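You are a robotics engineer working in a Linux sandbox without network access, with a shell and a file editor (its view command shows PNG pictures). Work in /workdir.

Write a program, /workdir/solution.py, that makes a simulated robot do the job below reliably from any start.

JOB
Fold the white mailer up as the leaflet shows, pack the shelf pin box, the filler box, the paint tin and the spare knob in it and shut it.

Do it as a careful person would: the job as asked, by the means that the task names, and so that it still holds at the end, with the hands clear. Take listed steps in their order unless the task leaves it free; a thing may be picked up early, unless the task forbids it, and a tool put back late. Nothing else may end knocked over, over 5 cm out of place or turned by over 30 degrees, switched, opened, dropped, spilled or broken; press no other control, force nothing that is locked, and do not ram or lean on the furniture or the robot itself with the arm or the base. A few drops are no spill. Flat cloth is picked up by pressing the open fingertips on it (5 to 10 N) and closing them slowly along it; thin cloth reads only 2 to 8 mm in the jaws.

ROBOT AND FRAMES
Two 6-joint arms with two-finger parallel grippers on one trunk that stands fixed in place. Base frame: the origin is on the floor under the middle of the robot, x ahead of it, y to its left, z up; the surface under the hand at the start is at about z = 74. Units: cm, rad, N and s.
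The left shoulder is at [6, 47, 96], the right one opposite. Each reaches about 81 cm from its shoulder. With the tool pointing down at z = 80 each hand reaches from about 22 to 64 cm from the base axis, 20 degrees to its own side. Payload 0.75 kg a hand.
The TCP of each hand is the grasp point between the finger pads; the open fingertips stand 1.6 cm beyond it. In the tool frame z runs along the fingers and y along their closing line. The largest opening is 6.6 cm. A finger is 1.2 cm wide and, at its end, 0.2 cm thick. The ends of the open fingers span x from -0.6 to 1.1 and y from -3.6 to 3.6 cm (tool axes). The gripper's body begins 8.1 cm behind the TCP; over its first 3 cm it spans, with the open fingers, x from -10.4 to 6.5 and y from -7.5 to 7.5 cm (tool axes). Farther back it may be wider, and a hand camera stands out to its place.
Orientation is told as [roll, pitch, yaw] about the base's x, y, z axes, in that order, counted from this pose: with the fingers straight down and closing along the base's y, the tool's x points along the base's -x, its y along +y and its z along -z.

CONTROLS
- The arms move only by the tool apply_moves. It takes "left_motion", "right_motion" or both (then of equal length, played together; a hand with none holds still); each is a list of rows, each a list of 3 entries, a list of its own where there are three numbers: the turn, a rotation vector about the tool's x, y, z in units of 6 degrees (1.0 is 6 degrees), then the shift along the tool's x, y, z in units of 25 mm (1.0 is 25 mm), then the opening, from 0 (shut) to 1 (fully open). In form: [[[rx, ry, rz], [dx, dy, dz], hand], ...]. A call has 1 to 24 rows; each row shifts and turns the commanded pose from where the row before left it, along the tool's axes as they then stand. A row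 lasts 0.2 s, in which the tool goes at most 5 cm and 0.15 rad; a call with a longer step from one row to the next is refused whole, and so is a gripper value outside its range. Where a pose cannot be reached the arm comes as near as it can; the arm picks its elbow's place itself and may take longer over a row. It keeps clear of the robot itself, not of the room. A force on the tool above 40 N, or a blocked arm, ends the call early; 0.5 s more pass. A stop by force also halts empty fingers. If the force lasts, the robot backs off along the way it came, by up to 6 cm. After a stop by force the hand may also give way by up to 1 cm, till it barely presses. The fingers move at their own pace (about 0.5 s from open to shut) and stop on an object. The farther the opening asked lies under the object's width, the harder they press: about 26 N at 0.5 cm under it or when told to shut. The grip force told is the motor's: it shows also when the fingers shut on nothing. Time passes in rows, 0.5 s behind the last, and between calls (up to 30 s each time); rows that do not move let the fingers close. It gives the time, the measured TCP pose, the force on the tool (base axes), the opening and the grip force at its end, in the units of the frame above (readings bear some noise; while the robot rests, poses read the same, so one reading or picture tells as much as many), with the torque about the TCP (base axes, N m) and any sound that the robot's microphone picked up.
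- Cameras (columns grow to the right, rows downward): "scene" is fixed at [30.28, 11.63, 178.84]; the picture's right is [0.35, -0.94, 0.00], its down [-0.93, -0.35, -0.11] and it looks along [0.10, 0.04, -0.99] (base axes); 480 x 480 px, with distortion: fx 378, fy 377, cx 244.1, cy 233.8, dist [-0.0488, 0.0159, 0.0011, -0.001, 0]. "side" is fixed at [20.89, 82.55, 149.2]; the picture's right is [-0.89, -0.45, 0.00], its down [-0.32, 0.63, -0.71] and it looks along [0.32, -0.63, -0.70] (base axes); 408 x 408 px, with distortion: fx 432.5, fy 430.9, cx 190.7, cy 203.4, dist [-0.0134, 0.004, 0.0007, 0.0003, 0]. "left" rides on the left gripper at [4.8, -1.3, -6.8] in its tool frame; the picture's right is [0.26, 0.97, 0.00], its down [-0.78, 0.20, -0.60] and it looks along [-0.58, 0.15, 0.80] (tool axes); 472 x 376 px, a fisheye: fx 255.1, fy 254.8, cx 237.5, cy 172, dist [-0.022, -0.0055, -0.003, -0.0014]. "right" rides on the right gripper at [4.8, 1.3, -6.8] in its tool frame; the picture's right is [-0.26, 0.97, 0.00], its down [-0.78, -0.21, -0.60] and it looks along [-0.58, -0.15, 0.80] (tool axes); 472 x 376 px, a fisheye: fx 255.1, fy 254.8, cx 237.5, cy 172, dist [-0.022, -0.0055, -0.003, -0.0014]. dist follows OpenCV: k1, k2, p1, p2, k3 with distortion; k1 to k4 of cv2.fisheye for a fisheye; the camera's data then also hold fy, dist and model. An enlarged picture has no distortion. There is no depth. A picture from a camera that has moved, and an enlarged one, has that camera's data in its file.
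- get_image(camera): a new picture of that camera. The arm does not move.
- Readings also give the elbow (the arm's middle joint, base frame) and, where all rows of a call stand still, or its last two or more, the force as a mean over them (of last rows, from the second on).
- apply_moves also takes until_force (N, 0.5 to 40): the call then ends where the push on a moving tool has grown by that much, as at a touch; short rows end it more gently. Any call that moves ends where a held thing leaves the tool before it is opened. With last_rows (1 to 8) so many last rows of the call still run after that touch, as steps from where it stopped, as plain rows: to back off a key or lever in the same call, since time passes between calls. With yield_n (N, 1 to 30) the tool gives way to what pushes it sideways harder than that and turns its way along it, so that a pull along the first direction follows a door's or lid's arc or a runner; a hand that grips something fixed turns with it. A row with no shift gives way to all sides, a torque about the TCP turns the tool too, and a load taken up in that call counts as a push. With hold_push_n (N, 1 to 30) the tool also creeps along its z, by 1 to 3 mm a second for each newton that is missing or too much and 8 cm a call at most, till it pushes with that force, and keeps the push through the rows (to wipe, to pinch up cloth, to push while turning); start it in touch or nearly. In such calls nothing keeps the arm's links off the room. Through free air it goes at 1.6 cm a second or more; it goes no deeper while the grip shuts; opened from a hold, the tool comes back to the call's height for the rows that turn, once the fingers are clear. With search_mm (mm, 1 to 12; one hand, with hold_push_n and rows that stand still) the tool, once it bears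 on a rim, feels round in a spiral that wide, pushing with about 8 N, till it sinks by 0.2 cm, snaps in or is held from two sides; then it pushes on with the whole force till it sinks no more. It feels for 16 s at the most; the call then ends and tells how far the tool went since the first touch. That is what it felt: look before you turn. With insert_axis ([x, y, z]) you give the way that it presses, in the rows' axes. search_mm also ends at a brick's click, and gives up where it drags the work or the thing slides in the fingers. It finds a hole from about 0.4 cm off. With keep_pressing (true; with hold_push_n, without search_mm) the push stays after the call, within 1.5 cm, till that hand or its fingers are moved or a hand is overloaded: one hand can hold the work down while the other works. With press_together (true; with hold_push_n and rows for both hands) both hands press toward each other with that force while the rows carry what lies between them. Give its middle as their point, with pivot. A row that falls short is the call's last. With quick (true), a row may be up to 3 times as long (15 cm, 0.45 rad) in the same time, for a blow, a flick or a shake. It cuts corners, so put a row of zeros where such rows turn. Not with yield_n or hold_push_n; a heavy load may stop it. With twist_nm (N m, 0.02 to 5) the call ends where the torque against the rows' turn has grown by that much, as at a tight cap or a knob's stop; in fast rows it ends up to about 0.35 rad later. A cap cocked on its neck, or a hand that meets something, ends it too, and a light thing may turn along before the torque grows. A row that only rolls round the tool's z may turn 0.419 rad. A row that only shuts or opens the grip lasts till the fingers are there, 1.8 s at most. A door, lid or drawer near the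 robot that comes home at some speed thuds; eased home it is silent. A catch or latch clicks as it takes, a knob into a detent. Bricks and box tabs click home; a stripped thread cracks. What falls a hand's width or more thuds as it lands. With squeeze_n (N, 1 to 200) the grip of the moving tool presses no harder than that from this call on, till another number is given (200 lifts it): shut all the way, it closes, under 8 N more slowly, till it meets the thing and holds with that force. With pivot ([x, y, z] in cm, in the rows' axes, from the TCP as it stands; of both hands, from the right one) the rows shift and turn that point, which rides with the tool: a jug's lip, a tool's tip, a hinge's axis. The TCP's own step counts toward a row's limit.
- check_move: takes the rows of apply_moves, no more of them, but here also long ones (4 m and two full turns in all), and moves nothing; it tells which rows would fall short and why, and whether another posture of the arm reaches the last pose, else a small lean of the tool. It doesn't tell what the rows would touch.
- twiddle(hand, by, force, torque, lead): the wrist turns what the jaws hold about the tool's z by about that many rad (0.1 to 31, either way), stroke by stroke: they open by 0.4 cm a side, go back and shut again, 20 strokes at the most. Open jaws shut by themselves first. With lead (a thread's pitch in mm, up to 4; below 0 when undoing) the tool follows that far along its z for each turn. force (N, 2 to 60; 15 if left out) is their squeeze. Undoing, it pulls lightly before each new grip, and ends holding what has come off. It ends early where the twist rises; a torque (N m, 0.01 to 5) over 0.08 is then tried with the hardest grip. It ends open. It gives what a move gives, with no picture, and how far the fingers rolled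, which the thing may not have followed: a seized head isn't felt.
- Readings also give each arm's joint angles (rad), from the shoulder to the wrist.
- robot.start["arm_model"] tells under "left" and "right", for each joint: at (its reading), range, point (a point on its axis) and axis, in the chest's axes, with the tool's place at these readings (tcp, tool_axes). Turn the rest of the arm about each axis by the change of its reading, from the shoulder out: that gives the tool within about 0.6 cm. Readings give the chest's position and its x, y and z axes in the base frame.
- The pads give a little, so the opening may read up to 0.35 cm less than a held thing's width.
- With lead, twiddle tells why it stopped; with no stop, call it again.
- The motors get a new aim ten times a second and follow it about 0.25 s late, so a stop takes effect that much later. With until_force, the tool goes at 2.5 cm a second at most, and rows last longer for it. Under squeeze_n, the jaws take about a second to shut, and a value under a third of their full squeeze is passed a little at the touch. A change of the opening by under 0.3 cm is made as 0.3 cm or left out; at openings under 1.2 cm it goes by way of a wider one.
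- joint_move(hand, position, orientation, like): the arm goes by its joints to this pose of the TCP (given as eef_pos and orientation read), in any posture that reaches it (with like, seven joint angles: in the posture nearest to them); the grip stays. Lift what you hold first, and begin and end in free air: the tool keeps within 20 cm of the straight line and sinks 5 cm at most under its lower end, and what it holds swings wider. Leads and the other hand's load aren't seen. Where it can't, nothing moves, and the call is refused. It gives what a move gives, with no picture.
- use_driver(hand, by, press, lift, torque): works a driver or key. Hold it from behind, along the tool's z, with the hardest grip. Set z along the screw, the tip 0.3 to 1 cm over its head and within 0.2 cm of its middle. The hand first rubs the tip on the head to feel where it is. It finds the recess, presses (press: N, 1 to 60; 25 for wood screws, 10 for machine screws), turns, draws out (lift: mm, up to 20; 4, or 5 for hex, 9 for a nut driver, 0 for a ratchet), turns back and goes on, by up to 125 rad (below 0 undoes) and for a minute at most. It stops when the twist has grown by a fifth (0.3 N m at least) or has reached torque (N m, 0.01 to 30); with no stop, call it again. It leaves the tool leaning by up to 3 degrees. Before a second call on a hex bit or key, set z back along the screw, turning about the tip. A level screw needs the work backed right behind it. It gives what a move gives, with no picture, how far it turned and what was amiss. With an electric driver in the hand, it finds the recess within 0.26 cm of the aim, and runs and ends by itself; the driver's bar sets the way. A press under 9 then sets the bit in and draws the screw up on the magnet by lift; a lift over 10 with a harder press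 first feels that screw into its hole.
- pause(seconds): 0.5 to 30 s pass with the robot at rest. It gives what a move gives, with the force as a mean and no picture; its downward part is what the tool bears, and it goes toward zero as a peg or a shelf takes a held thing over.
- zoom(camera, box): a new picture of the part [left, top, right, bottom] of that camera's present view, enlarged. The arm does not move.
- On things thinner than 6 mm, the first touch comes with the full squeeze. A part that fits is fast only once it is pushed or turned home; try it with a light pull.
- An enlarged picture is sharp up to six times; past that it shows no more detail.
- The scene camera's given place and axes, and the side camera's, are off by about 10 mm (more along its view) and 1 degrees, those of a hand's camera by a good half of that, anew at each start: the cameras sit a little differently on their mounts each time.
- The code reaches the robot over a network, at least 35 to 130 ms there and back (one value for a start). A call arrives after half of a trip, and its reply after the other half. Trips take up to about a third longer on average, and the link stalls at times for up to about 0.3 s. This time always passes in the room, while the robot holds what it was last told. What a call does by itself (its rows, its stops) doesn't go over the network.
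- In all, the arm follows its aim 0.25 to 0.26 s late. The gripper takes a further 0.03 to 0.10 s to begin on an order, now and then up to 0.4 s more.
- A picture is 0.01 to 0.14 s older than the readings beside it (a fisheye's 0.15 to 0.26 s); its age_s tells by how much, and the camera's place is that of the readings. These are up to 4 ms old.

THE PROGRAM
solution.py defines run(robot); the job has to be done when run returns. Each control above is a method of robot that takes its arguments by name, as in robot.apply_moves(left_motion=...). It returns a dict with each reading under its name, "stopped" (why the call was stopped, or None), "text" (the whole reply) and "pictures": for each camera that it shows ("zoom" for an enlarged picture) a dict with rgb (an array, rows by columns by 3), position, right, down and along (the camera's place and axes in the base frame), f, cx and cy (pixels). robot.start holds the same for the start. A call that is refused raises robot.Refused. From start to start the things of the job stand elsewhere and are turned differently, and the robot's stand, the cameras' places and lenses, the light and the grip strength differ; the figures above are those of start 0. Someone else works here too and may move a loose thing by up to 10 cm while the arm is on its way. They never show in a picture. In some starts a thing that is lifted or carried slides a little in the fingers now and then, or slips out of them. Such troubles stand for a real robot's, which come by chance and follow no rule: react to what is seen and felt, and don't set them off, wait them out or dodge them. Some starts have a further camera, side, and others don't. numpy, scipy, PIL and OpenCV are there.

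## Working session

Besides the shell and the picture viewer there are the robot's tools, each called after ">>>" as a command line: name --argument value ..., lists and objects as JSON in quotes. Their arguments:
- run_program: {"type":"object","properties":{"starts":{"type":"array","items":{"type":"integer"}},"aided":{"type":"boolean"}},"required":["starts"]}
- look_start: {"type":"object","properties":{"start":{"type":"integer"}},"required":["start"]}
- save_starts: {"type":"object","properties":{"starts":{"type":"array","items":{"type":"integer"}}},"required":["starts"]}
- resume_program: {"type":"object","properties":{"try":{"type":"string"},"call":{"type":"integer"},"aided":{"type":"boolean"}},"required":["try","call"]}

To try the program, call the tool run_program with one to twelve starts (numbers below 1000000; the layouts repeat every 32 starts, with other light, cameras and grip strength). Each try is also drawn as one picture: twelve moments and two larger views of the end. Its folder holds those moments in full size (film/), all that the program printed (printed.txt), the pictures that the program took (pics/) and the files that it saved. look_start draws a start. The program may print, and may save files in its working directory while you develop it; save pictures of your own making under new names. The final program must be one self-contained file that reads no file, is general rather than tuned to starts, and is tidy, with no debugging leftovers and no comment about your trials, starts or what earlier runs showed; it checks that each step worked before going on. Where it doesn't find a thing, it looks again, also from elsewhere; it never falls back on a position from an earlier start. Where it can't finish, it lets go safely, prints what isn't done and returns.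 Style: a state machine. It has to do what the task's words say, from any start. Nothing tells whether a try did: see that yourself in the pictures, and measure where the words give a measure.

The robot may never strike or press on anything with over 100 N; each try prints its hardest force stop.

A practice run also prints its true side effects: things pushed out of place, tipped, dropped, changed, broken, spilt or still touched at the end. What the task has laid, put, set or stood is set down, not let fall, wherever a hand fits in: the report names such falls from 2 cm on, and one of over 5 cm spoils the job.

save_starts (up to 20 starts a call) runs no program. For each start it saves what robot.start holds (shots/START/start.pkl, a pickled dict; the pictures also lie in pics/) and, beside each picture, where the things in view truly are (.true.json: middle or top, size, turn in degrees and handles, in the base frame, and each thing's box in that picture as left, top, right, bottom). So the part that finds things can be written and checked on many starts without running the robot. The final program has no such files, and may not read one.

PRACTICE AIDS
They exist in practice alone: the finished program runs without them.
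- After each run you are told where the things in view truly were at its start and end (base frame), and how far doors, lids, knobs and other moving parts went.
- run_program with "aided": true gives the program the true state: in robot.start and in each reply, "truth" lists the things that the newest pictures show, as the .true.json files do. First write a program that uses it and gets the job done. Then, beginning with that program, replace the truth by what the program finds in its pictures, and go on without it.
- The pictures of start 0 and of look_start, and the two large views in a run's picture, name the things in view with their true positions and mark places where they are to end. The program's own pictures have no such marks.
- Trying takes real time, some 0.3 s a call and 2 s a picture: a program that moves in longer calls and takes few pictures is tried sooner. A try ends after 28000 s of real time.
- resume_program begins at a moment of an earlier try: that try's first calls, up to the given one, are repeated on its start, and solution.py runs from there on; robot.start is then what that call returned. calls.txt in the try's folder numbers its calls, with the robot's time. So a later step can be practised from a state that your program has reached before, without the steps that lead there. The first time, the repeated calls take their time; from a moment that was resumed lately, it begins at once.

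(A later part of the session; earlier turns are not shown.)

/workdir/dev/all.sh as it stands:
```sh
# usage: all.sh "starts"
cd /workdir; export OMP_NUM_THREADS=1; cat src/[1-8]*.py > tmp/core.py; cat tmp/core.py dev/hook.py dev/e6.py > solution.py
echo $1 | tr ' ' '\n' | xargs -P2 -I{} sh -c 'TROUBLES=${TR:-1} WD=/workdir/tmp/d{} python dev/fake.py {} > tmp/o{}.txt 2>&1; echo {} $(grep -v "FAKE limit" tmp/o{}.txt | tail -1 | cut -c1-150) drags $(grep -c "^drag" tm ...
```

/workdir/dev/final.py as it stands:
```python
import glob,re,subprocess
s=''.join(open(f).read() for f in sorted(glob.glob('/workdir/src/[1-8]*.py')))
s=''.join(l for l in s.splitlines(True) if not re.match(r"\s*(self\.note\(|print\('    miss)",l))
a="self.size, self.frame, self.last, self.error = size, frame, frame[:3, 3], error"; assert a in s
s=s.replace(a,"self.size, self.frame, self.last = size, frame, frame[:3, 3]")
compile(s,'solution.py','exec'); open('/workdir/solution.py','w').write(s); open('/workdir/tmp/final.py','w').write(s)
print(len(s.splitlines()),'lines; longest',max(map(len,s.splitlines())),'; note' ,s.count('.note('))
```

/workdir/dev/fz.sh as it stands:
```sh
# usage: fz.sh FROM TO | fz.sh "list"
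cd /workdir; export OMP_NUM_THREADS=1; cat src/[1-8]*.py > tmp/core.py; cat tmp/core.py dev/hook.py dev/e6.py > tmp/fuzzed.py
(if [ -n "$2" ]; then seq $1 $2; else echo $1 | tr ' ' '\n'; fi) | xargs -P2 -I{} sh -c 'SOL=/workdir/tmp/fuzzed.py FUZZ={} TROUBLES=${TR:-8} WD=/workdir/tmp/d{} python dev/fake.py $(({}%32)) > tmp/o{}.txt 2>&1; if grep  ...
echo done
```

```bash
cd /workdir && pkill -f fz.sh; pkill xargs; pkill -f fake.py; sh dev/all.sh "4" 2>&1 | tail -3 | cut -c1-200; python dev/final.py; wc -l solution.py; diff solution.py keep/solution_101.py
```

```text
4 FAKE ok 477 calls 621.4000000000043 drags 7 END t=621 cpu=27 wall=28
2626 lines; longest 148 ; note 0
2626 solution.py
1071c1071
<     def __init__(self, view, spot, angles, arms):
---
>     def __init__(self, view, spot, angles):
1080,1082c1080
<         tall = opened(cv2.morphologyEx(tall.astype(np.uint8), cv2.MORPH_CLOSE, disc(9)), 9)
<         gleam = grown(view.cover(arms[:, None]), 37)    # a patch that lies wholly on the arms is not a thing
<         self.taken = binary_propagation(tall & ~gleam, mask=tall)
---
>         self.taken = opened(cv2.morphologyEx(tall.astype(np.uint8), cv2.MORPH_CLOSE, disc(9)), 9)
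1416,1417c1414
<         arms = np.vstack([arm.outline() for arm in self.arms.values()])
<         self.room = Room(view, spot, box.angles, arms)
---
>         self.room = Room(view, spot, box.angles)
1422c1419
<         self.room = Room(TopView(picture, shift(*self.skew) @ camera_pose(picture)), box.spot, box.angles, arms)
---
>         self.room = Room(TopView(picture, shift(*self.skew) @ camera_pose(picture)), box.spot, box.angles)
```

>>> run_program --starts '[164,155,156,157,158,159,160,161,162,163,165,166]'

```text
start 164: the program ran to its end; ended at 1271 s after 642 calls; force stops 0; side effects: none; picture: runs/102_start164/film.png
truly, at the start (base frame, cm): white mailer middle [48.7, 24.7, 74.1], turned -35.0 degrees; shelf pin box middle [50.4, -13.4, 75.4], turned -85.0 degrees; white mailer inside top [48.9, 25.1, 74.3], turned -35.0 degrees; filler box middle [49.7, -21.1, 75.3], turned -2.0 degrees; paint tin middle [40.8, -13.5, 75.5], turned -89.0 degrees; spare knob middle [40.5, -21.0, 75.5], turned -89.0 degrees; shallow blue tray middle [45.6, -17.1, 74.7], turned -89.0 degrees; white mailer left front ear middle [35.1, 24.3, 74.1], turned to -0.0 degrees (shut 90.0, open 0.0); white mailer front wall middle [43.9, 18.0, 74.1], turned to 0.0 degrees (shut 90.0, open 0.0); white mailer right front ear middle [52.9, 11.8, 74.1], turned to -0.0 degrees (shut 90.0, open 0.0); white mailer left outer wall middle [39.1, 31.5, 74.1], turned to -0.0 degrees (shut 90.0, open 0.0); white mailer left wall top middle [36.4, 33.4, 74.1], turned to 0.0 degrees (shut 90.0, open 0.0); white mailer left inner wall middle [33.8, 35.2, 74.1], turned to 0.0 degrees (shut 90.0, open 0.0)
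truly, at the end (base frame, cm): white mailer middle [44.5, 11.5, 74.1], turned 134.0 degrees; shelf pin box middle [42.6, 14.7, 75.3], turned 44.0 degrees; white mailer inside top [44.2, 11.2, 74.3], turned 134.0 degrees; filler box middle [47.3, 8.4, 75.2], turned -137.0 degrees; paint tin middle [43.1, 9.2, 75.4], turned 82.0 degrees; spare knob middle [45.7, 11.5, 75.4], turned 8.0 degrees; white mailer right wall top middle [38.7, 17.7, 79.9], turned to 93.9 degrees (shut 90.0, open 0.0); white mailer right front ear middle [40.9, 19.8, 76.9], turned to 89.5 degrees (shut 90.0, open 0.0); white mailer right outer wall middle [38.4, 17.9, 77.1], turned to 89.5 degrees (shut 90.0, open 0.0); shallow blue tray middle [46.4, -17.3, 74.7], turned -89.0 degrees; white mailer right inner wall middle [38.9, 17.4, 77.1], turned to 85.4 degrees (shut 90.0, open 0.0); white mailer right lid wing middle [39.3, 16.9, 77.6], turned to 96.5 degrees (shut 90.0, open 0.0); white mailer right back ear middle [36.5, 15.6, 76.9], turned to 89.5 degrees (shut 90.0, open 0.0); white mailer front wall middle [48.5, 15.3, 77.0], turned to 89.2 degrees (shut 90.0, open 0.0); white mailer tuck flap middle [48.2, 15.1, 77.0], turned to 88.4 degrees (shut 90.0, open 0.0); white mailer lid middle [44.5, 11.5, 79.7], turned to 91.2 degrees (shut 90.0, open 0.0)
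truly, parts that move: white mailer left front ear turns from 90 (shut) to 0 (open) degrees: -0 at the start, -4.1 to 155.5 on the way, 89.5 at the end; white mailer front wall turns from 90 (shut) to 0 (open) degrees: 0 at the start, 0 to 138.1 on the way, 89.2 at the end; white mailer right front ear turns from 90 (shut) to 0 (open) degrees: -0 at the start, -6.2 to 158 on the way, 89.5 at the end; white mailer left outer wall turns from 90 (shut) to 0 (open) degrees: -0 at the start, -0.6 to 90.4 on the way, 89.5 at the end; white mailer left wall top turns from 90 (shut) to 0 (open) degrees: 0 at the start, -0.2 to 99.3 on the way, 92.9 at the end; white mailer left inner wall turns from 90 (shut) to 0 (open) degrees: 0 at the start, 0 to 110.4 on the way, 86.3 at the end; white mailer right outer wall turns from 90 (shut) to 0 (open) degrees: -0 at the start, -0.3 to 90.5 on the way, 89.5 at the end; white mailer back wall turns from 90 (shut) to 0 (open) degrees: -0 at the start, -0.2 to 137.6 on the way, 91.2 at the end
The mailer is folded, packed and shut.

start 155: the program ran to its end; ended at 1232 s after 650 calls; force stops 0; side effects: none; picture: runs/102_start155/film.png
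truly, at the start (base frame, cm): white mailer middle [34.2, 44.4, 74.1], turned -111.0 degrees; shelf pin box middle [39.0, 2.6, 75.4], turned -38.0 degrees; white mailer inside top [34.5, 44.2, 74.3], turned -111.0 degrees; filler box middle [44.2, -3.1, 75.3], turned 45.0 degrees; paint tin middle [32.6, -4.5, 75.5], turned -42.0 degrees; spare knob middle [38.0, -9.8, 75.5], turned -42.0 degrees; white mailer right outer wall middle [30.0, 33.4, 74.1], turned to -0.0 degrees (shut 90.0, open 0.0); white mailer right back ear middle [38.0, 31.3, 74.1], turned to 0.0 degrees (shut 90.0, open 0.0); white mailer right wall top middle [28.9, 30.3, 74.1], turned to 0.0 degrees (shut 90.0, open 0.0); white mailer right inner wall middle [27.7, 27.4, 74.1], turned to 0.0 degrees (shut 90.0, open 0.0); shallow blue tray middle [38.6, -3.4, 74.7], turned -42.0 degrees; white mailer back wall middle [41.9, 41.4, 74.1], turned to -0.0 degrees (shut 90.0, open 0.0); white mailer right front ear middle [22.7, 37.1, 74.1], turned to -0.0 degrees (shut 90.0, open 0.0); white mailer right lid wing middle [46.1, 29.3, 74.1], turned to 0.0 degrees (shut 90.0, open 0.0); white mailer front wall middle [26.4, 47.3, 74.1], turned to 0.0 degrees (shut 90.0, open 0.0); white mailer lid middle [49.5, 38.6, 74.1], turned to -0.0 degrees (shut 90.0, open 0.0)
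truly, at the end (base frame, cm): white mailer middle [42.3, 22.8, 74.1], turned 150.0 degrees; shelf pin box middle [38.4, 24.2, 75.3], turned -124.0 degrees; white mailer inside top [42.1, 22.5, 74.3], turned 150.0 degrees; filler box middle [45.2, 19.4, 75.2], turned 55.0 degrees; paint tin middle [40.2, 20.1, 75.4], turned -41.0 degrees; spare knob middle [42.9, 21.9, 75.4], turned -125.0 degrees; white mailer right wall top middle [34.9, 27.1, 79.9], turned to 92.9 degrees (shut 90.0, open 0.0); white mailer right front ear middle [36.5, 29.7, 76.9], turned to 89.5 degrees (shut 90.0, open 0.0); white mailer right lid wing middle [35.6, 26.6, 77.6], turned to 91.0 degrees (shut 90.0, open 0.0); white mailer right outer wall middle [34.6, 27.3, 77.1], turned to 89.5 degrees (shut 90.0, open 0.0); white mailer right inner wall middle [35.2, 26.9, 77.1], turned to 86.4 degrees (shut 90.0, open 0.0); white mailer front wall middle [45.0, 27.5, 77.0], turned to 89.2 degrees (shut 90.0, open 0.0); white mailer tuck flap middle [44.9, 27.3, 77.0], turned to 88.5 degrees (shut 90.0, open 0.0); white mailer lid middle [42.3, 22.8, 79.7], turned to 91.0 degrees (shut 90.0, open 0.0); white mailer right back ear middle [33.4, 24.5, 76.9], turned to 89.5 degrees (shut 90.0, open 0.0); white mailer left wall top middle [49.7, 18.6, 79.9], turned to 93.6 degrees (shut 90.0, open 0.0)
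truly, parts that move: white mailer right outer wall turns from 90 (shut) to 0 (open) degrees: -0 at the start, -0 to 90.5 on the way, 89.5 at the end; white mailer right back ear turns from 90 (shut) to 0 (open) degrees: 0 at the start, -1.4 to 156 on the way, 89.5 at the end; white mailer right wall top turns from 90 (shut) to 0 (open) degrees: 0 at the start, -0.1 to 99.1 on the way, 92.9 at the end; white mailer right inner wall turns from 90 (shut) to 0 (open) degrees: 0 at the start, 0 to 107.7 on the way, 86.4 at the end; white mailer back wall turns from 90 (shut) to 0 (open) degrees: -0 at the start, -0.3 to 138.5 on the way, 91.2 at the end; white mailer right front ear turns from 90 (shut) to 0 (open) degrees: -0 at the start, -10.6 to 157.2 on the way, 89.5 at the end; white mailer right lid wing turns from 90 (shut) to 0 (open) degrees: 0 at the start, 0 to 156.8 on the way, 91 at the end; white mailer front wall turns from 90 (shut) to 0 (open) degrees: 0 at the start, 0 to 140.2 on the way, 89.2 at the end
Trouble while folding the tuck flap: the mailer is not where it was expected
The mailer is folded, packed and shut.

start 156: the program ran to its end; ended at 1421 s after 733 calls; force stops 0; side effects: none; picture: runs/102_start156/film.png
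truly, at the start (base frame, cm): white mailer middle [38.7, 35.4, 74.1], turned -70.0 degrees; shelf pin box middle [42.0, 3.0, 75.4], turned -50.0 degrees; white mailer inside top [39.1, 35.5, 74.3], turned -70.0 degrees; filler box middle [45.9, -3.7, 75.3], turned 33.0 degrees; paint tin middle [34.2, -2.6, 75.5], turned -54.0 degrees; spare knob middle [38.3, -8.9, 75.5], turned -54.0 degrees; shallow blue tray middle [40.3, -2.8, 74.7], turned -54.0 degrees; white mailer back wall middle [46.5, 38.2, 74.1], turned to -0.0 degrees (shut 90.0, open 0.0); white mailer left back ear middle [42.7, 48.4, 74.1], turned to 0.0 degrees (shut 90.0, open 0.0); white mailer left outer wall middle [34.8, 46.5, 74.1], turned to -0.0 degrees (shut 90.0, open 0.0); white mailer left wall top middle [33.7, 49.5, 74.1], turned to 0.0 degrees (shut 90.0, open 0.0); white mailer front wall middle [30.9, 32.6, 74.1], turned to 0.0 degrees (shut 90.0, open 0.0); white mailer left front ear middle [27.4, 42.9, 74.1], turned to -0.0 degrees (shut 90.0, open 0.0); white mailer left inner wall middle [32.6, 52.5, 74.1], turned to 0.0 degrees (shut 90.0, open 0.0); white mailer left lid wing middle [50.9, 50.2, 74.1], turned to 0.0 degrees (shut 90.0, open 0.0); white mailer lid middle [54.2, 40.9, 74.1], turned to -0.0 degrees (shut 90.0, open 0.0)
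truly, at the end (base frame, cm): white mailer middle [43.7, 22.4, 74.2], turned 139.0 degrees; shelf pin box middle [41.1, 25.3, 75.3], turned 50.0 degrees; white mailer inside top [43.4, 22.1, 74.3], turned 139.0 degrees; filler box middle [46.9, 19.3, 75.2], turned 50.0 degrees; paint tin middle [41.8, 19.7, 75.4], turned 6.0 degrees; spare knob middle [44.7, 22.7, 75.4], turned -143.0 degrees; white mailer right wall top middle [37.2, 28.0, 79.9], turned to 93.2 degrees (shut 90.0, open 0.0); white mailer right front ear middle [39.2, 30.3, 76.9], turned to 89.5 degrees (shut 90.0, open 0.0); white mailer right outer wall middle [36.9, 28.2, 77.1], turned to 89.5 degrees (shut 90.0, open 0.0); white mailer right lid wing middle [37.9, 27.3, 77.6], turned to 93.1 degrees (shut 90.0, open 0.0); white mailer right inner wall middle [37.5, 27.7, 77.1], turned to 86.1 degrees (shut 90.0, open 0.0); white mailer right back ear middle [35.3, 25.7, 76.9], turned to 89.5 degrees (shut 90.0, open 0.0); white mailer lid middle [43.6, 22.4, 79.7], turned to 91.0 degrees (shut 90.0, open 0.0); white mailer front wall middle [47.2, 26.6, 77.0], turned to 89.1 degrees (shut 90.0, open 0.0); white mailer tuck flap middle [47.0, 26.3, 77.0], turned to 88.6 degrees (shut 90.0, open 0.0); white mailer back wall middle [40.2, 18.4, 77.1], turned to 91.3 degrees (shut 90.0, open 0.0)
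truly, parts that move: white mailer back wall turns from 90 (shut) to 0 (open) degrees: -0 at the start, -0.1 to 139 on the way, 91.3 at the end; white mailer left back ear turns from 90 (shut) to 0 (open) degrees: 0 at the start, -1.4 to 149.5 on the way, 89.5 at the end; white mailer left outer wall turns from 90 (shut) to 0 (open) degrees: -0 at the start, -0 to 90.5 on the way, 89.6 at the end; white mailer left wall top turns from 90 (shut) to 0 (open) degrees: 0 at the start, -0.1 to 99.1 on the way, 95 at the end; white mailer front wall turns from 90 (shut) to 0 (open) degrees: 0 at the start, -0.1 to 140.4 on the way, 89.1 at the end; white mailer left front ear turns from 90 (shut) to 0 (open) degrees: -0 at the start, -10.9 to 154.2 on the way, 89.5 at the end; white mailer left inner wall turns from 90 (shut) to 0 (open) degrees: 0 at the start, 0 to 102.4 on the way, 85.4 at the end; white mailer left lid wing turns from 90 (shut) to 0 (open) degrees: 0 at the start, 0 to 160.7 on the way, 93.8 at the end
Trouble while folding the lid's wings: the mailer is not where it was expected
Trouble while folding the tuck flap: the mailer is not where it was expected
The mailer is folded, packed and shut.

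start 157: the program ran to its end; ended at 1225 s after 645 calls; force stops 0; side effects: none; picture: runs/102_start157/film.png
truly, at the start (base frame, cm): white mailer middle [46.4, 25.6, 74.1], turned -66.0 degrees; shelf pin box middle [46.0, -19.1, 75.4], turned 152.0 degrees; white mailer inside top [46.8, 25.8, 74.3], turned -66.0 degrees; filler box middle [39.9, -14.3, 75.3], turned -125.0 degrees; paint tin middle [51.1, -10.9, 75.5], turned 148.0 degrees; spare knob middle [44.9, -6.6, 75.5], turned 148.0 degrees; white mailer front wall middle [38.9, 22.2, 74.1], turned to 0.0 degrees (shut 90.0, open 0.0); white mailer right front ear middle [43.4, 12.3, 74.1], turned to -0.0 degrees (shut 90.0, open 0.0); white mailer right outer wall middle [51.3, 14.9, 74.1], turned to -0.0 degrees (shut 90.0, open 0.0); white mailer left front ear middle [34.5, 32.1, 74.1], turned to -0.0 degrees (shut 90.0, open 0.0); white mailer right wall top middle [52.6, 11.9, 74.1], turned to 0.0 degrees (shut 90.0, open 0.0); white mailer right inner wall middle [53.9, 9.0, 74.1], turned to 0.0 degrees (shut 90.0, open 0.0); white mailer left outer wall middle [41.6, 36.3, 74.1], turned to -0.0 degrees (shut 90.0, open 0.0); white mailer back wall middle [54.0, 29.0, 74.1], turned to -0.0 degrees (shut 90.0, open 0.0); white mailer right back ear middle [58.3, 19.1, 74.1], turned to 0.0 degrees (shut 90.0, open 0.0); white mailer left wall top middle [40.2, 39.2, 74.1], turned to 0.0 degrees (shut 90.0, open 0.0)
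truly, at the end (base frame, cm): white mailer middle [44.5, 13.9, 74.1], turned 132.0 degrees; shelf pin box middle [42.4, 17.1, 75.3], turned 44.0 degrees; white mailer inside top [44.2, 13.6, 74.3], turned 132.0 degrees; filler box middle [47.9, 10.7, 75.2], turned -138.0 degrees; paint tin middle [43.5, 12.0, 75.4], turned -6.0 degrees; spare knob middle [46.3, 14.3, 75.4], turned 176.0 degrees; white mailer right wall top middle [38.8, 20.2, 79.9], turned to 94.0 degrees (shut 90.0, open 0.0); white mailer right front ear middle [41.1, 22.3, 76.9], turned to 89.5 degrees (shut 90.0, open 0.0); white mailer right outer wall middle [38.6, 20.5, 77.1], turned to 89.5 degrees (shut 90.0, open 0.0); white mailer right lid wing middle [39.4, 19.6, 77.7], turned to 90.8 degrees (shut 90.0, open 0.0); white mailer right inner wall middle [39.1, 19.9, 77.1], turned to 85.2 degrees (shut 90.0, open 0.0); white mailer right back ear middle [36.6, 18.2, 76.9], turned to 89.5 degrees (shut 90.0, open 0.0); white mailer front wall middle [48.6, 17.5, 77.0], turned to 89.2 degrees (shut 90.0, open 0.0); white mailer tuck flap middle [48.3, 17.3, 77.1], turned to 89.0 degrees (shut 90.0, open 0.0); white mailer lid middle [44.5, 13.8, 79.8], turned to 90.6 degrees (shut 90.0, open 0.0); shallow blue tray middle [45.4, -13.0, 74.7], turned 148.0 degrees
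truly, parts that move: white mailer front wall turns from 90 (shut) to 0 (open) degrees: 0 at the start, 0 to 138 on the way, 89.2 at the end; white mailer right front ear turns from 90 (shut) to 0 (open) degrees: -0 at the start, -5.8 to 158.5 on the way, 89.5 at the end; white mailer right outer wall turns from 90 (shut) to 0 (open) degrees: -0 at the start, -0.3 to 90.5 on the way, 89.5 at the end; white mailer left front ear turns from 90 (shut) to 0 (open) degrees: -0 at the start, -3.9 to 151.9 on the way, 89.5 at the end; white mailer right wall top turns from 90 (shut) to 0 (open) degrees: 0 at the start, -0.3 to 98.9 on the way, 94 at the end; white mailer right inner wall turns from 90 (shut) to 0 (open) degrees: 0 at the start, -0.2 to 108.2 on the way, 85.2 at the end; white mailer left outer wall turns from 90 (shut) to 0 (open) degrees: -0 at the start, -0.3 to 90.4 on the way, 89.5 at the end; white mailer back wall turns from 90 (shut) to 0 (open) degrees: -0 at the start, -0.3 to 137.3 on the way, 91.2 at the end
The mailer is folded, packed and shut.

start 158: the program ran to its end; ended at 1308 s after 681 calls; force stops 0; side effects: none; picture: runs/102_start158/film.png
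truly, at the start (base frame, cm): white mailer middle [43.4, 19.2, 74.1], turned -84.0 degrees; shelf pin box middle [40.3, -17.8, 75.4], turned 99.0 degrees; white mailer inside top [43.8, 19.3, 74.3], turned -84.0 degrees; filler box middle [40.4, -10.1, 75.3], turned -178.0 degrees; paint tin middle [49.9, -17.0, 75.5], turned 95.0 degrees; spare knob middle [49.6, -9.5, 75.5], turned 95.0 degrees; shallow blue tray middle [44.8, -13.7, 74.7], turned 95.0 degrees; white mailer front wall middle [35.2, 18.3, 74.1], turned to 0.0 degrees (shut 90.0, open 0.0); white mailer right front ear middle [36.5, 7.5, 74.1], turned to -0.0 degrees (shut 90.0, open 0.0); white mailer left front ear middle [34.0, 29.1, 74.1], turned to -0.0 degrees (shut 90.0, open 0.0); white mailer right outer wall middle [44.7, 7.6, 74.1], turned to -0.0 degrees (shut 90.0, open 0.0); white mailer right inner wall middle [45.4, 1.2, 74.1], turned to 0.0 degrees (shut 90.0, open 0.0); white mailer left outer wall middle [42.1, 30.9, 74.1], turned to -0.0 degrees (shut 90.0, open 0.0); white mailer back wall middle [51.6, 20.2, 74.1], turned to -0.0 degrees (shut 90.0, open 0.0); white mailer right wall top middle [45.1, 4.3, 74.1], turned to 0.0 degrees (shut 90.0, open 0.0); white mailer left wall top middle [41.7, 34.1, 74.1], turned to 0.0 degrees (shut 90.0, open 0.0)
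truly, at the end (base frame, cm): white mailer middle [45.2, 14.5, 74.1], turned 134.0 degrees; shelf pin box middle [43.0, 17.5, 75.3], turned -131.0 degrees; white mailer inside top [44.9, 14.3, 74.3], turned 134.0 degrees; filler box middle [48.9, 11.7, 75.2], turned -135.0 degrees; paint tin middle [43.6, 12.0, 75.4], turned -4.0 degrees; spare knob middle [47.3, 15.4, 75.4], turned 92.0 degrees; white mailer right wall top middle [39.3, 20.7, 79.9], turned to 93.3 degrees (shut 90.0, open 0.0); white mailer right front ear middle [41.5, 22.8, 76.9], turned to 89.5 degrees (shut 90.0, open 0.0); white mailer right outer wall middle [39.0, 20.9, 77.1], turned to 89.5 degrees (shut 90.0, open 0.0); white mailer right lid wing middle [39.8, 20.0, 77.6], turned to 91.5 degrees (shut 90.0, open 0.0); white mailer right inner wall middle [39.5, 20.4, 77.1], turned to 86.0 degrees (shut 90.0, open 0.0); white mailer right back ear middle [37.1, 18.6, 76.9], turned to 89.5 degrees (shut 90.0, open 0.0); white mailer front wall middle [49.1, 18.3, 77.0], turned to 89.2 degrees (shut 90.0, open 0.0); white mailer tuck flap middle [48.9, 18.1, 77.0], turned to 88.4 degrees (shut 90.0, open 0.0); white mailer lid middle [45.2, 14.5, 79.7], turned to 91.2 degrees (shut 90.0, open 0.0); shallow blue tray middle [44.9, -13.7, 74.7], turned 95.0 degrees
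truly, parts that move: white mailer front wall turns from 90 (shut) to 0 (open) degrees: 0 at the start, 0 to 138.3 on the way, 89.2 at the end; white mailer right front ear turns from 90 (shut) to 0 (open) degrees: -0 at the start, -6.7 to 158.2 on the way, 89.5 at the end; white mailer left front ear turns from 90 (shut) to 0 (open) degrees: -0 at the start, -5.1 to 153.8 on the way, 89.5 at the end; white mailer right outer wall turns from 90 (shut) to 0 (open) degrees: -0 at the start, -0 to 90.5 on the way, 89.5 at the end; white mailer right inner wall turns from 90 (shut) to 0 (open) degrees: 0 at the start, -0.2 to 99.9 on the way, 86 at the end; white mailer left outer wall turns from 90 (shut) to 0 (open) degrees: -0 at the start, -0 to 90.4 on the way, 89.5 at the end; white mailer back wall turns from 90 (shut) to 0 (open) degrees: -0 at the start, -0 to 138 on the way, 91.2 at the end; white mailer right wall top turns from 90 (shut) to 0 (open) degrees: 0 at the start, -0.1 to 99.3 on the way, 93.3 at the end
Trouble while folding the lid's wings: the mailer is not where it was expected
Trouble while folding the tuck flap: the mailer is not where it was expected
The mailer is folded, packed and shut.

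start 159: the program ran to its end; ended at 1276 s after 694 calls; force stops 0; side effects: none; picture: runs/102_start159/film.png
truly, at the start (base frame, cm): white mailer middle [44.1, 35.2, 74.1], turned -133.0 degrees; shelf pin box middle [40.2, -7.2, 75.4], turned 80.0 degrees; white mailer inside top [44.4, 35.0, 74.3], turned -133.0 degrees; filler box middle [42.8, 0.1, 75.3], turned 163.0 degrees; paint tin middle [49.5, -9.5, 75.5], turned 76.0 degrees; spare knob middle [51.7, -2.3, 75.5], turned 76.0 degrees; white mailer right wall top middle [33.9, 24.3, 74.1], turned to 0.0 degrees (shut 90.0, open 0.0); white mailer right outer wall middle [36.1, 26.6, 74.1], turned to -0.0 degrees (shut 90.0, open 0.0); white mailer right inner wall middle [31.8, 21.9, 74.1], turned to 0.0 degrees (shut 90.0, open 0.0); white mailer right front ear middle [30.7, 32.8, 74.1], turned to -0.0 degrees (shut 90.0, open 0.0); white mailer right back ear middle [42.7, 21.7, 74.1], turned to 0.0 degrees (shut 90.0, open 0.0); shallow blue tray middle [45.7, -4.7, 74.7], turned 76.0 degrees; white mailer front wall middle [38.1, 40.9, 74.1], turned to 0.0 degrees (shut 90.0, open 0.0); white mailer back wall middle [50.2, 29.6, 74.1], turned to -0.0 degrees (shut 90.0, open 0.0); white mailer right lid wing middle [49.5, 16.8, 74.1], turned to 0.0 degrees (shut 90.0, open 0.0); white mailer lid middle [56.2, 24.0, 74.1], turned to -0.0 degrees (shut 90.0, open 0.0)
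truly, at the end (base frame, cm): white mailer middle [46.2, 18.3, 74.2], turned 138.0 degrees; shelf pin box middle [43.3, 20.8, 75.3], turned 49.0 degrees; white mailer inside top [45.9, 18.0, 74.3], turned 138.0 degrees; filler box middle [49.5, 15.3, 75.2], turned 47.0 degrees; paint tin middle [44.8, 15.8, 75.4], turned 34.0 degrees; spare knob middle [48.1, 18.7, 75.4], turned -99.0 degrees; white mailer right wall top middle [39.8, 23.9, 79.9], turned to 92.8 degrees (shut 90.0, open 0.0); white mailer right front ear middle [41.9, 26.2, 76.9], turned to 89.5 degrees (shut 90.0, open 0.0); white mailer right outer wall middle [39.6, 24.2, 77.1], turned to 89.5 degrees (shut 90.0, open 0.0); white mailer right lid wing middle [40.5, 23.3, 77.6], turned to 93.9 degrees (shut 90.0, open 0.0); white mailer right inner wall middle [40.1, 23.7, 77.1], turned to 86.4 degrees (shut 90.0, open 0.0); white mailer right back ear middle [37.8, 21.7, 76.9], turned to 89.5 degrees (shut 90.0, open 0.0); white mailer lid middle [46.1, 18.2, 79.7], turned to 91.2 degrees (shut 90.0, open 0.0); white mailer front wall middle [49.8, 22.3, 77.0], turned to 89.2 degrees (shut 90.0, open 0.0); white mailer tuck flap middle [49.6, 22.1, 77.0], turned to 88.4 degrees (shut 90.0, open 0.0); white mailer back wall middle [42.6, 14.3, 77.1], turned to 91.2 degrees (shut 90.0, open 0.0)
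truly, parts that move: white mailer right wall top turns from 90 (shut) to 0 (open) degrees: 0 at the start, -0.6 to 99.3 on the way, 92.8 at the end; white mailer right outer wall turns from 90 (shut) to 0 (open) degrees: -0 at the start, -0.4 to 90.5 on the way, 89.5 at the end; white mailer right inner wall turns from 90 (shut) to 0 (open) degrees: 0 at the start, -0.4 to 105.4 on the way, 86.4 at the end; white mailer right front ear turns from 90 (shut) to 0 (open) degrees: -0 at the start, -15.2 to 152.8 on the way, 89.5 at the end; white mailer right back ear turns from 90 (shut) to 0 (open) degrees: 0 at the start, -4 to 154.6 on the way, 89.5 at the end; white mailer front wall turns from 90 (shut) to 0 (open) degrees: 0 at the start, 0 to 142.1 on the way, 89.2 at the end; white mailer back wall turns from 90 (shut) to 0 (open) degrees: -0 at the start, -0.3 to 137.4 on the way, 91.2 at the end; white mailer right lid wing turns from 90 (shut) to 0 (open) degrees: 0 at the start, -1.4 to 160.9 on the way, 93.9 at the end
Trouble while folding the tuck flap: the mailer is not where it was expected
The mailer is folded, packed and shut.

start 160: the program ran to its end; ended at 1271 s after 680 calls; force stops 0; side effects: none; picture: runs/102_start160/film.png
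truly, at the start (base frame, cm): white mailer middle [49.4, 24.3, 74.1], turned 16.0 degrees; shelf pin box middle [41.0, -12.2, 75.4], turned 175.0 degrees; white mailer inside top [49.3, 24.7, 74.3], turned 16.0 degrees; filler box middle [33.5, -10.2, 75.3], turned -102.0 degrees; paint tin middle [42.5, -2.8, 75.5], turned 171.0 degrees; spare knob middle [35.2, -1.1, 75.5], turned 171.0 degrees; shallow blue tray middle [38.1, -6.9, 74.7], turned 171.0 degrees; white mailer left wall top middle [35.0, 20.2, 74.1], turned to 0.0 degrees (shut 90.0, open 0.0); white mailer left outer wall middle [38.1, 21.1, 74.1], turned to -0.0 degrees (shut 90.0, open 0.0); white mailer left inner wall middle [31.9, 19.3, 74.1], turned to 0.0 degrees (shut 90.0, open 0.0); white mailer left back ear middle [36.7, 29.2, 74.1], turned to 0.0 degrees (shut 90.0, open 0.0); white mailer left front ear middle [41.2, 13.5, 74.1], turned to -0.0 degrees (shut 90.0, open 0.0); white mailer left lid wing middle [35.4, 37.5, 74.1], turned to 0.0 degrees (shut 90.0, open 0.0); white mailer back wall middle [47.1, 32.3, 74.1], turned to -0.0 degrees (shut 90.0, open 0.0); white mailer front wall middle [51.7, 16.3, 74.1], turned to 0.0 degrees (shut 90.0, open 0.0); white mailer lid middle [44.9, 40.1, 74.1], turned to -0.0 degrees (shut 90.0, open 0.0)
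truly, at the end (base frame, cm): white mailer middle [47.1, 16.1, 74.1], turned -42.0 degrees; shelf pin box middle [49.7, 13.9, 75.3], turned -130.0 degrees; white mailer inside top [47.4, 16.4, 74.3], turned -42.0 degrees; filler box middle [43.3, 19.5, 75.2], turned 48.0 degrees; paint tin middle [48.1, 18.7, 75.4], turned -116.0 degrees; spare knob middle [45.4, 15.7, 75.4], turned 152.0 degrees; white mailer left wall top middle [40.7, 21.8, 79.9], turned to 93.3 degrees (shut 90.0, open 0.0); white mailer left back ear middle [42.7, 24.0, 76.9], turned to 89.5 degrees (shut 90.0, open 0.0); white mailer left outer wall middle [40.5, 22.0, 77.1], turned to 89.5 degrees (shut 90.0, open 0.0); white mailer left lid wing middle [41.5, 21.2, 77.6], turned to 94.6 degrees (shut 90.0, open 0.0); white mailer left inner wall middle [41.0, 21.5, 77.1], turned to 85.9 degrees (shut 90.0, open 0.0); white mailer left front ear middle [38.7, 19.5, 76.9], turned to 89.5 degrees (shut 90.0, open 0.0); white mailer back wall middle [50.7, 20.1, 77.1], turned to 91.2 degrees (shut 90.0, open 0.0); white mailer lid middle [47.1, 16.1, 79.7], turned to 91.3 degrees (shut 90.0, open 0.0)
truly, parts that move: white mailer left wall top turns from 90 (shut) to 0 (open) degrees: 0 at the start, -0.5 to 99.5 on the way, 93.3 at the end; white mailer left outer wall turns from 90 (shut) to 0 (open) degrees: -0 at the start, -0.4 to 90.5 on the way, 89.5 at the end; white mailer left inner wall turns from 90 (shut) to 0 (open) degrees: 0 at the start, -0.3 to 99.2 on the way, 85.9 at the end; white mailer left back ear turns from 90 (shut) to 0 (open) degrees: 0 at the start, -4.8 to 156 on the way, 89.5 at the end; white mailer left front ear turns from 90 (shut) to 0 (open) degrees: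 -0 at the start, -12.9 to 157.8 on the way, 89.5 at the end; white mailer left lid wing turns from 90 (shut) to 0 (open) degrees: 0 at the start, 0 to 162.1 on the way, 94.6 at the end; white mailer back wall turns from 90 (shut) to 0 (open) degrees: -0 at the start, -0.1 to 137.9 on the way, 91.2 at the end; white mailer front wall turns from 90 (shut) to 0 (open) degrees: 0 at the start, -0.5 to 141.3 on the way, 89.2 at the end
Trouble while packing the things: the filler box is not between the fingers
Trouble while packing the things: stopped in row 3 (left hand): the held thing left the tool; the commanded pose is now the measured one
The mailer is folded, packed and shut.

start 161: the program ran to its end; ended at 1261 s after 673 calls; force stops 0; side effects: none; picture: runs/102_start161/film.png
truly, at the start (base frame, cm): white mailer middle [36.7, 27.5, 74.1], turned -70.0 degrees; shelf pin box middle [23.4, -9.1, 75.4], turned 84.0 degrees; white mailer inside top [37.0, 27.6, 74.3], turned -70.0 degrees; filler box middle [25.6, -1.7, 75.3], turned 167.0 degrees; paint tin middle [32.9, -10.9, 75.5], turned 80.0 degrees; spare knob middle [34.6, -3.6, 75.5], turned 80.0 degrees; shallow blue tray middle [28.8, -6.4, 74.7], turned 80.0 degrees; white mailer right inner wall middle [43.0, 10.5, 74.1], turned to 0.0 degrees (shut 90.0, open 0.0); white mailer front wall middle [28.9, 24.6, 74.1], turned to 0.0 degrees (shut 90.0, open 0.0); white mailer right front ear middle [32.8, 14.5, 74.1], turned to -0.0 degrees (shut 90.0, open 0.0); white mailer right wall top middle [41.9, 13.4, 74.1], turned to 0.0 degrees (shut 90.0, open 0.0); white mailer right outer wall middle [40.8, 16.5, 74.1], turned to -0.0 degrees (shut 90.0, open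 0.0); white mailer back wall middle [44.5, 30.4, 74.1], turned to -0.0 degrees (shut 90.0, open 0.0); white mailer right back ear middle [48.1, 20.2, 74.1], turned to 0.0 degrees (shut 90.0, open 0.0); white mailer left front ear middle [25.2, 34.8, 74.1], turned to -0.0 degrees (shut 90.0, open 0.0); white mailer left outer wall middle [32.6, 38.5, 74.1], turned to -0.0 degrees (shut 90.0, open 0.0)
truly, at the end (base frame, cm): white mailer middle [45.5, 14.0, 74.2], turned 136.0 degrees; shelf pin box middle [43.2, 16.8, 75.3], turned 46.0 degrees; white mailer inside top [45.2, 13.7, 74.3], turned 136.0 degrees; filler box middle [48.7, 10.8, 75.2], turned -135.0 degrees; paint tin middle [43.8, 11.9, 75.4], turned 26.0 degrees; spare knob middle [47.4, 14.7, 75.4], turned 38.0 degrees; white mailer right wall top middle [39.4, 19.9, 79.9], turned to 93.2 degrees (shut 90.0, open 0.0); white mailer right front ear middle [41.5, 22.1, 76.9], turned to 89.5 degrees (shut 90.0, open 0.0); white mailer right outer wall middle [39.2, 20.1, 77.1], turned to 89.5 degrees (shut 90.0, open 0.0); white mailer right lid wing middle [40.0, 19.2, 77.6], turned to 93.4 degrees (shut 90.0, open 0.0); white mailer right inner wall middle [39.7, 19.6, 77.1], turned to 86.1 degrees (shut 90.0, open 0.0); white mailer right back ear middle [37.3, 17.8, 76.9], turned to 89.5 degrees (shut 90.0, open 0.0); white mailer front wall middle [49.3, 17.9, 77.0], turned to 89.2 degrees (shut 90.0, open 0.0); white mailer tuck flap middle [49.1, 17.7, 76.9], turned to 88.3 degrees (shut 90.0, open 0.0); white mailer lid middle [45.5, 14.0, 79.7], turned to 91.3 degrees (shut 90.0, open 0.0); mailer leaflet middle [73.5, 32.7, 87.3], turned -83.0 degrees
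truly, parts that move: white mailer right inner wall turns from 90 (shut) to 0 (open) degrees: 0 at the start, 0 to 110.5 on the way, 86.1 at the end; white mailer front wall turns from 90 (shut) to 0 (open) degrees: 0 at the start, -0.1 to 137.8 on the way, 89.2 at the end; white mailer right front ear turns from 90 (shut) to 0 (open) degrees: -0 at the start, -3.7 to 154.2 on the way, 89.5 at the end; white mailer right wall top turns from 90 (shut) to 0 (open) degrees: 0 at the start, -0.1 to 98 on the way, 93.2 at the end; white mailer right outer wall turns from 90 (shut) to 0 (open) degrees: -0 at the start, -0.6 to 90.5 on the way, 89.5 at the end; white mailer back wall turns from 90 (shut) to 0 (open) degrees: -0 at the start, -0.2 to 137.6 on the way, 91.2 at the end; white mailer right back ear turns from 90 (shut) to 0 (open) degrees: 0 at the start, -3.9 to 158.3 on the way, 89.5 at the end; white mailer left front ear turns from 90 (shut) to 0 (open) degrees: -0 at the start, -5.3 to 157.2 on the way, 89.5 at the end
Trouble while folding the tuck flap: the mailer is not where it was expected
The mailer is folded, packed and shut.

start 162: the program ran to its end; ended at 1285 s after 662 calls; force stops 0; side effects: none; picture: runs/102_start162/film.png
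truly, at the start (base frame, cm): white mailer middle [37.4, 20.1, 74.1], turned -53.0 degrees; shelf pin box middle [40.5, -18.0, 75.4], turned 145.0 degrees; white mailer inside top [37.7, 20.3, 74.3], turned -53.0 degrees; filler box middle [35.1, -12.5, 75.3], turned -132.0 degrees; paint tin middle [46.6, -10.5, 75.5], turned 141.0 degrees; spare knob middle [41.1, -5.5, 75.5], turned 141.0 degrees; white mailer front wall middle [30.7, 15.1, 74.1], turned to 0.0 degrees (shut 90.0, open 0.0); white mailer right front ear middle [37.4, 6.5, 74.1], turned to -0.0 degrees (shut 90.0, open 0.0); white mailer right outer wall middle [44.4, 10.7, 74.1], turned to -0.0 degrees (shut 90.0, open 0.0); white mailer left front ear middle [24.3, 23.9, 74.1], turned to -0.0 degrees (shut 90.0, open 0.0); white mailer right wall top middle [46.4, 8.1, 74.1], turned to 0.0 degrees (shut 90.0, open 0.0); shallow blue tray middle [40.7, -11.9, 74.7], turned 141.0 degrees; white mailer left outer wall middle [30.3, 29.5, 74.1], turned to -0.0 degrees (shut 90.0, open 0.0); white mailer back wall middle [44.0, 25.1, 74.1], turned to -0.0 degrees (shut 90.0, open 0.0); white mailer right inner wall middle [48.3, 5.6, 74.1], turned to 0.0 degrees (shut 90.0, open 0.0); white mailer right back ear middle [50.4, 16.3, 74.1], turned to 0.0 degrees (shut 90.0, open 0.0)
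truly, at the end (base frame, cm): white mailer middle [45.3, 13.8, 74.1], turned 135.0 degrees; shelf pin box middle [43.1, 17.0, 75.3], turned 47.0 degrees; white mailer inside top [45.0, 13.6, 74.3], turned 135.0 degrees; filler box middle [48.8, 11.0, 75.2], turned -135.0 degrees; paint tin middle [43.7, 11.9, 75.4], turned 44.0 degrees; spare knob middle [46.8, 14.2, 75.4], turned 63.0 degrees; white mailer right wall top middle [39.3, 19.9, 79.9], turned to 93.2 degrees (shut 90.0, open 0.0); white mailer right front ear middle [41.4, 22.0, 76.9], turned to 89.5 degrees (shut 90.0, open 0.0); white mailer right outer wall middle [39.0, 20.1, 77.1], turned to 89.5 degrees (shut 90.0, open 0.0); white mailer right lid wing middle [39.9, 19.2, 77.6], turned to 92.6 degrees (shut 90.0, open 0.0); white mailer right inner wall middle [39.5, 19.6, 77.1], turned to 86.1 degrees (shut 90.0, open 0.0); white mailer right back ear middle [37.2, 17.8, 76.9], turned to 89.5 degrees (shut 90.0, open 0.0); shallow blue tray middle [41.3, -12.0, 74.7], turned 141.0 degrees; white mailer front wall middle [49.1, 17.7, 77.0], turned to 89.2 degrees (shut 90.0, open 0.0); white mailer tuck flap middle [48.9, 17.5, 76.9], turned to 88.2 degrees (shut 90.0, open 0.0); white mailer lid middle [45.3, 13.8, 79.7], turned to 91.3 degrees (shut 90.0, open 0.0)
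truly, parts that move: white mailer front wall turns from 90 (shut) to 0 (open) degrees: 0 at the start, 0 to 140.2 on the way, 89.2 at the end; white mailer right front ear turns from 90 (shut) to 0 (open) degrees: -0 at the start, -10.5 to 157.8 on the way, 89.5 at the end; white mailer right outer wall turns from 90 (shut) to 0 (open) degrees: -0 at the start, -0 to 90.5 on the way, 89.5 at the end; white mailer left front ear turns from 90 (shut) to 0 (open) degrees: -0 at the start, -10.1 to 149.3 on the way, 89.5 at the end; white mailer right wall top turns from 90 (shut) to 0 (open) degrees: 0 at the start, -0.1 to 99 on the way, 93.2 at the end; white mailer left outer wall turns from 90 (shut) to 0 (open) degrees: -0 at the start, -0.9 to 90.4 on the way, 89.5 at the end; white mailer back wall turns from 90 (shut) to 0 (open) degrees: -0 at the start, -0.4 to 138.3 on the way, 91.2 at the end; white mailer right inner wall turns from 90 (shut) to 0 (open) degrees: 0 at the start, -0.1 to 108.2 on the way, 86.1 at the end
Trouble while folding the tuck flap: the mailer is not where it was expected
The mailer is folded, packed and shut.

start 163: the program ran to its end; ended at 1267 s after 679 calls; force stops 0; side effects: none; picture: runs/102_start163/film.png
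truly, at the start (base frame, cm): white mailer middle [42.1, 33.7, 74.1], turned 171.0 degrees; shelf pin box middle [43.5, -11.0, 75.4], turned -109.0 degrees; white mailer inside top [42.0, 33.3, 74.3], turned 171.0 degrees; filler box middle [39.7, -17.7, 75.3], turned -26.0 degrees; paint tin middle [34.6, -7.2, 75.5], turned -113.0 degrees; spare knob middle [31.3, -14.0, 75.5], turned -113.0 degrees; white mailer back wall middle [40.7, 25.5, 74.1], turned to -0.0 degrees (shut 90.0, open 0.0); white mailer lid middle [39.4, 17.5, 74.1], turned to -0.0 degrees (shut 90.0, open 0.0); white mailer right back ear middle [30.0, 27.4, 74.1], turned to 0.0 degrees (shut 90.0, open 0.0); white mailer right lid wing middle [29.7, 19.0, 74.1], turned to 0.0 degrees (shut 90.0, open 0.0); white mailer right outer wall middle [30.5, 35.6, 74.1], turned to -0.0 degrees (shut 90.0, open 0.0); white mailer left back ear middle [51.5, 23.9, 74.1], turned to 0.0 degrees (shut 90.0, open 0.0); white mailer left lid wing middle [49.1, 15.9, 74.1], turned to 0.0 degrees (shut 90.0, open 0.0); white mailer right wall top middle [27.3, 36.2, 74.1], turned to -0.0 degrees (shut 90.0, open 0.0); white mailer tuck flap middle [38.2, 9.8, 74.1], turned to -0.0 degrees (shut 90.0, open 0.0); shallow blue tray middle [37.6, -12.5, 74.7], turned -113.0 degrees
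truly, at the end (base frame, cm): white mailer middle [47.9, 13.1, 74.2], turned -48.0 degrees; shelf pin box middle [49.7, 10.6, 75.3], turned 41.0 degrees; white mailer inside top [48.2, 13.3, 74.3], turned -48.0 degrees; filler box middle [44.9, 16.6, 75.2], turned 42.0 degrees; paint tin middle [49.1, 15.1, 75.4], turned -28.0 degrees; spare knob middle [45.7, 13.4, 75.4], turned -19.0 degrees; white mailer left wall top middle [42.2, 19.4, 79.9], turned to 93.1 degrees (shut 90.0, open 0.0); white mailer left back ear middle [44.4, 21.4, 76.9], turned to 89.5 degrees (shut 90.0, open 0.0); white mailer left outer wall middle [42.0, 19.6, 77.1], turned to 89.5 degrees (shut 90.0, open 0.0); white mailer left lid wing middle [42.9, 18.7, 77.6], turned to 94.6 degrees (shut 90.0, open 0.0); white mailer left inner wall middle [42.5, 19.1, 77.1], turned to 86.1 degrees (shut 90.0, open 0.0); white mailer left front ear middle [40.0, 17.3, 76.9], turned to 89.5 degrees (shut 90.0, open 0.0); shallow blue tray middle [37.6, -12.7, 74.7], turned -113.0 degrees; white mailer lid middle [48.0, 13.1, 79.7], turned to 91.2 degrees (shut 90.0, open 0.0); white mailer back wall middle [51.9, 16.6, 77.1], turned to 91.3 degrees (shut 90.0, open 0.0)
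truly, parts that move: white mailer back wall turns from 90 (shut) to 0 (open) degrees: -0 at the start, -0.3 to 138.4 on the way, 91.3 at the end; white mailer lid turns from 90 (shut) to 0 (open) degrees: -0 at the start, -4.2 to 91.2 on the way, 91.2 at the end; white mailer right back ear turns from 90 (shut) to 0 (open) degrees: 0 at the start, -6 to 148.1 on the way, 89.5 at the end; white mailer right lid wing turns from 90 (shut) to 0 (open) degrees: 0 at the start, -0.8 to 155.7 on the way, 88.9 at the end; white mailer right outer wall turns from 90 (shut) to 0 (open) degrees: -0 at the start, -0.1 to 90.3 on the way, 89.6 at the end; white mailer left back ear turns from 90 (shut) to 0 (open) degrees: 0 at the start, -1.4 to 149.3 on the way, 89.5 at the end; white mailer left lid wing turns from 90 (shut) to 0 (open) degrees: 0 at the start, 0 to 162 on the way, 94.6 at the end; white mailer right wall top turns from 90 (shut) to 0 (open) degrees: -0 at the start, -0.6 to 98.9 on the way, 95 at the end
Trouble while folding the lid's wings: the mailer is not where it was expected
The mailer is folded, packed and shut.

start 165: the program ran to its end; ended at 1244 s after 647 calls; force stops 0; side effects: none; picture: runs/102_start165/film.png
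truly, at the start (base frame, cm): white mailer middle [36.3, 36.9, 74.1], turned -117.0 degrees; shelf pin box middle [45.0, -5.2, 75.4], turned -148.0 degrees; white mailer inside top [36.6, 36.7, 74.3], turned -117.0 degrees; filler box middle [37.8, -8.1, 75.3], turned -65.0 degrees; paint tin middle [40.5, 3.3, 75.5], turned -152.0 degrees; spare knob middle [33.7, 0.1, 75.5], turned -152.0 degrees; shallow blue tray middle [39.5, -2.7, 74.7], turned -152.0 degrees; white mailer right inner wall middle [28.1, 20.7, 74.1], turned to 0.0 degrees (shut 90.0, open 0.0); white mailer front wall middle [28.9, 40.6, 74.1], turned to 0.0 degrees (shut 90.0, open 0.0); white mailer back wall middle [43.7, 33.1, 74.1], turned to -0.0 degrees (shut 90.0, open 0.0); white mailer left outer wall middle [41.6, 47.4, 74.1], turned to -0.0 degrees (shut 90.0, open 0.0); white mailer right back ear middle [38.7, 23.5, 74.1], turned to 0.0 degrees (shut 90.0, open 0.0); white mailer right wall top middle [29.5, 23.5, 74.1], turned to 0.0 degrees (shut 90.0, open 0.0); white mailer right lid wing middle [46.6, 20.7, 74.1], turned to 0.0 degrees (shut 90.0, open 0.0); white mailer right outer wall middle [31.0, 26.4, 74.1], turned to -0.0 degrees (shut 90.0, open 0.0); white mailer left front ear middle [33.9, 50.3, 74.1], turned to -0.0 degrees (shut 90.0, open 0.0)
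truly, at the end (base frame, cm): white mailer middle [45.5, 23.1, 74.2], turned -21.0 degrees; shelf pin box middle [49.1, 21.5, 75.3], turned -109.0 degrees; white mailer inside top [45.6, 23.5, 74.3], turned -21.0 degrees; filler box middle [41.4, 24.7, 75.2], turned 68.0 degrees; spare knob middle [43.8, 23.1, 75.4], turned -170.0 degrees; white mailer left wall top middle [37.5, 26.2, 79.9], turned to 94.2 degrees (shut 90.0, open 0.0); white mailer left back ear middle [38.6, 29.0, 76.9], turned to 89.5 degrees (shut 90.0, open 0.0); white mailer left lid wing middle [38.4, 25.9, 77.6], turned to 92.5 degrees (shut 90.0, open 0.0); white mailer left outer wall middle [37.2, 26.3, 77.1], turned to 89.5 degrees (shut 90.0, open 0.0); white mailer left inner wall middle [37.9, 26.1, 77.1], turned to 85.1 degrees (shut 90.0, open 0.0); white mailer back wall middle [47.4, 28.1, 77.1], turned to 91.3 degrees (shut 90.0, open 0.0); white mailer lid middle [45.5, 23.2, 79.7], turned to 91.1 degrees (shut 90.0, open 0.0); white mailer left front ear middle [36.4, 23.3, 76.9], turned to 89.5 degrees (shut 90.0, open 0.0); white mailer right wall top middle [53.4, 20.1, 79.9], turned to 95.0 degrees (shut 90.0, open 0.0); white mailer tuck flap middle [43.6, 18.3, 77.0], turned to 88.4 degrees (shut 90.0, open 0.0); white mailer front wall middle [43.5, 18.1, 77.0], turned to 89.1 degrees (shut 90.0, open 0.0)
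truly, parts that move: white mailer right inner wall turns from 90 (shut) to 0 (open) degrees: 0 at the start, -0.1 to 110.2 on the way, 85.1 at the end; white mailer front wall turns from 90 (shut) to 0 (open) degrees: 0 at the start, 0 to 140 on the way, 89.1 at the end; white mailer back wall turns from 90 (shut) to 0 (open) degrees: -0 at the start, -0.2 to 138.4 on the way, 91.3 at the end; white mailer left outer wall turns from 90 (shut) to 0 (open) degrees: -0 at the start, -0 to 90.4 on the way, 89.5 at the end; white mailer right back ear turns from 90 (shut) to 0 (open) degrees: 0 at the start, -5.3 to 159.9 on the way, 89.5 at the end; white mailer right wall top turns from 90 (shut) to 0 (open) degrees: 0 at the start, -0.2 to 98.4 on the way, 95 at the end; white mailer right lid wing turns from 90 (shut) to 0 (open) degrees: 0 at the start, 0 to 161 on the way, 93.7 at the end; white mailer right outer wall turns from 90 (shut) to 0 (open) degrees: -0 at the start, -0.1 to 90.5 on the way, 89.6 at the end
The mailer is folded, packed and shut.

start 166: the program ran to its end; ended at 1327 s after 679 calls; force stops 1, the hardest at 40 N; side effects: none; picture: runs/102_start166/film.png
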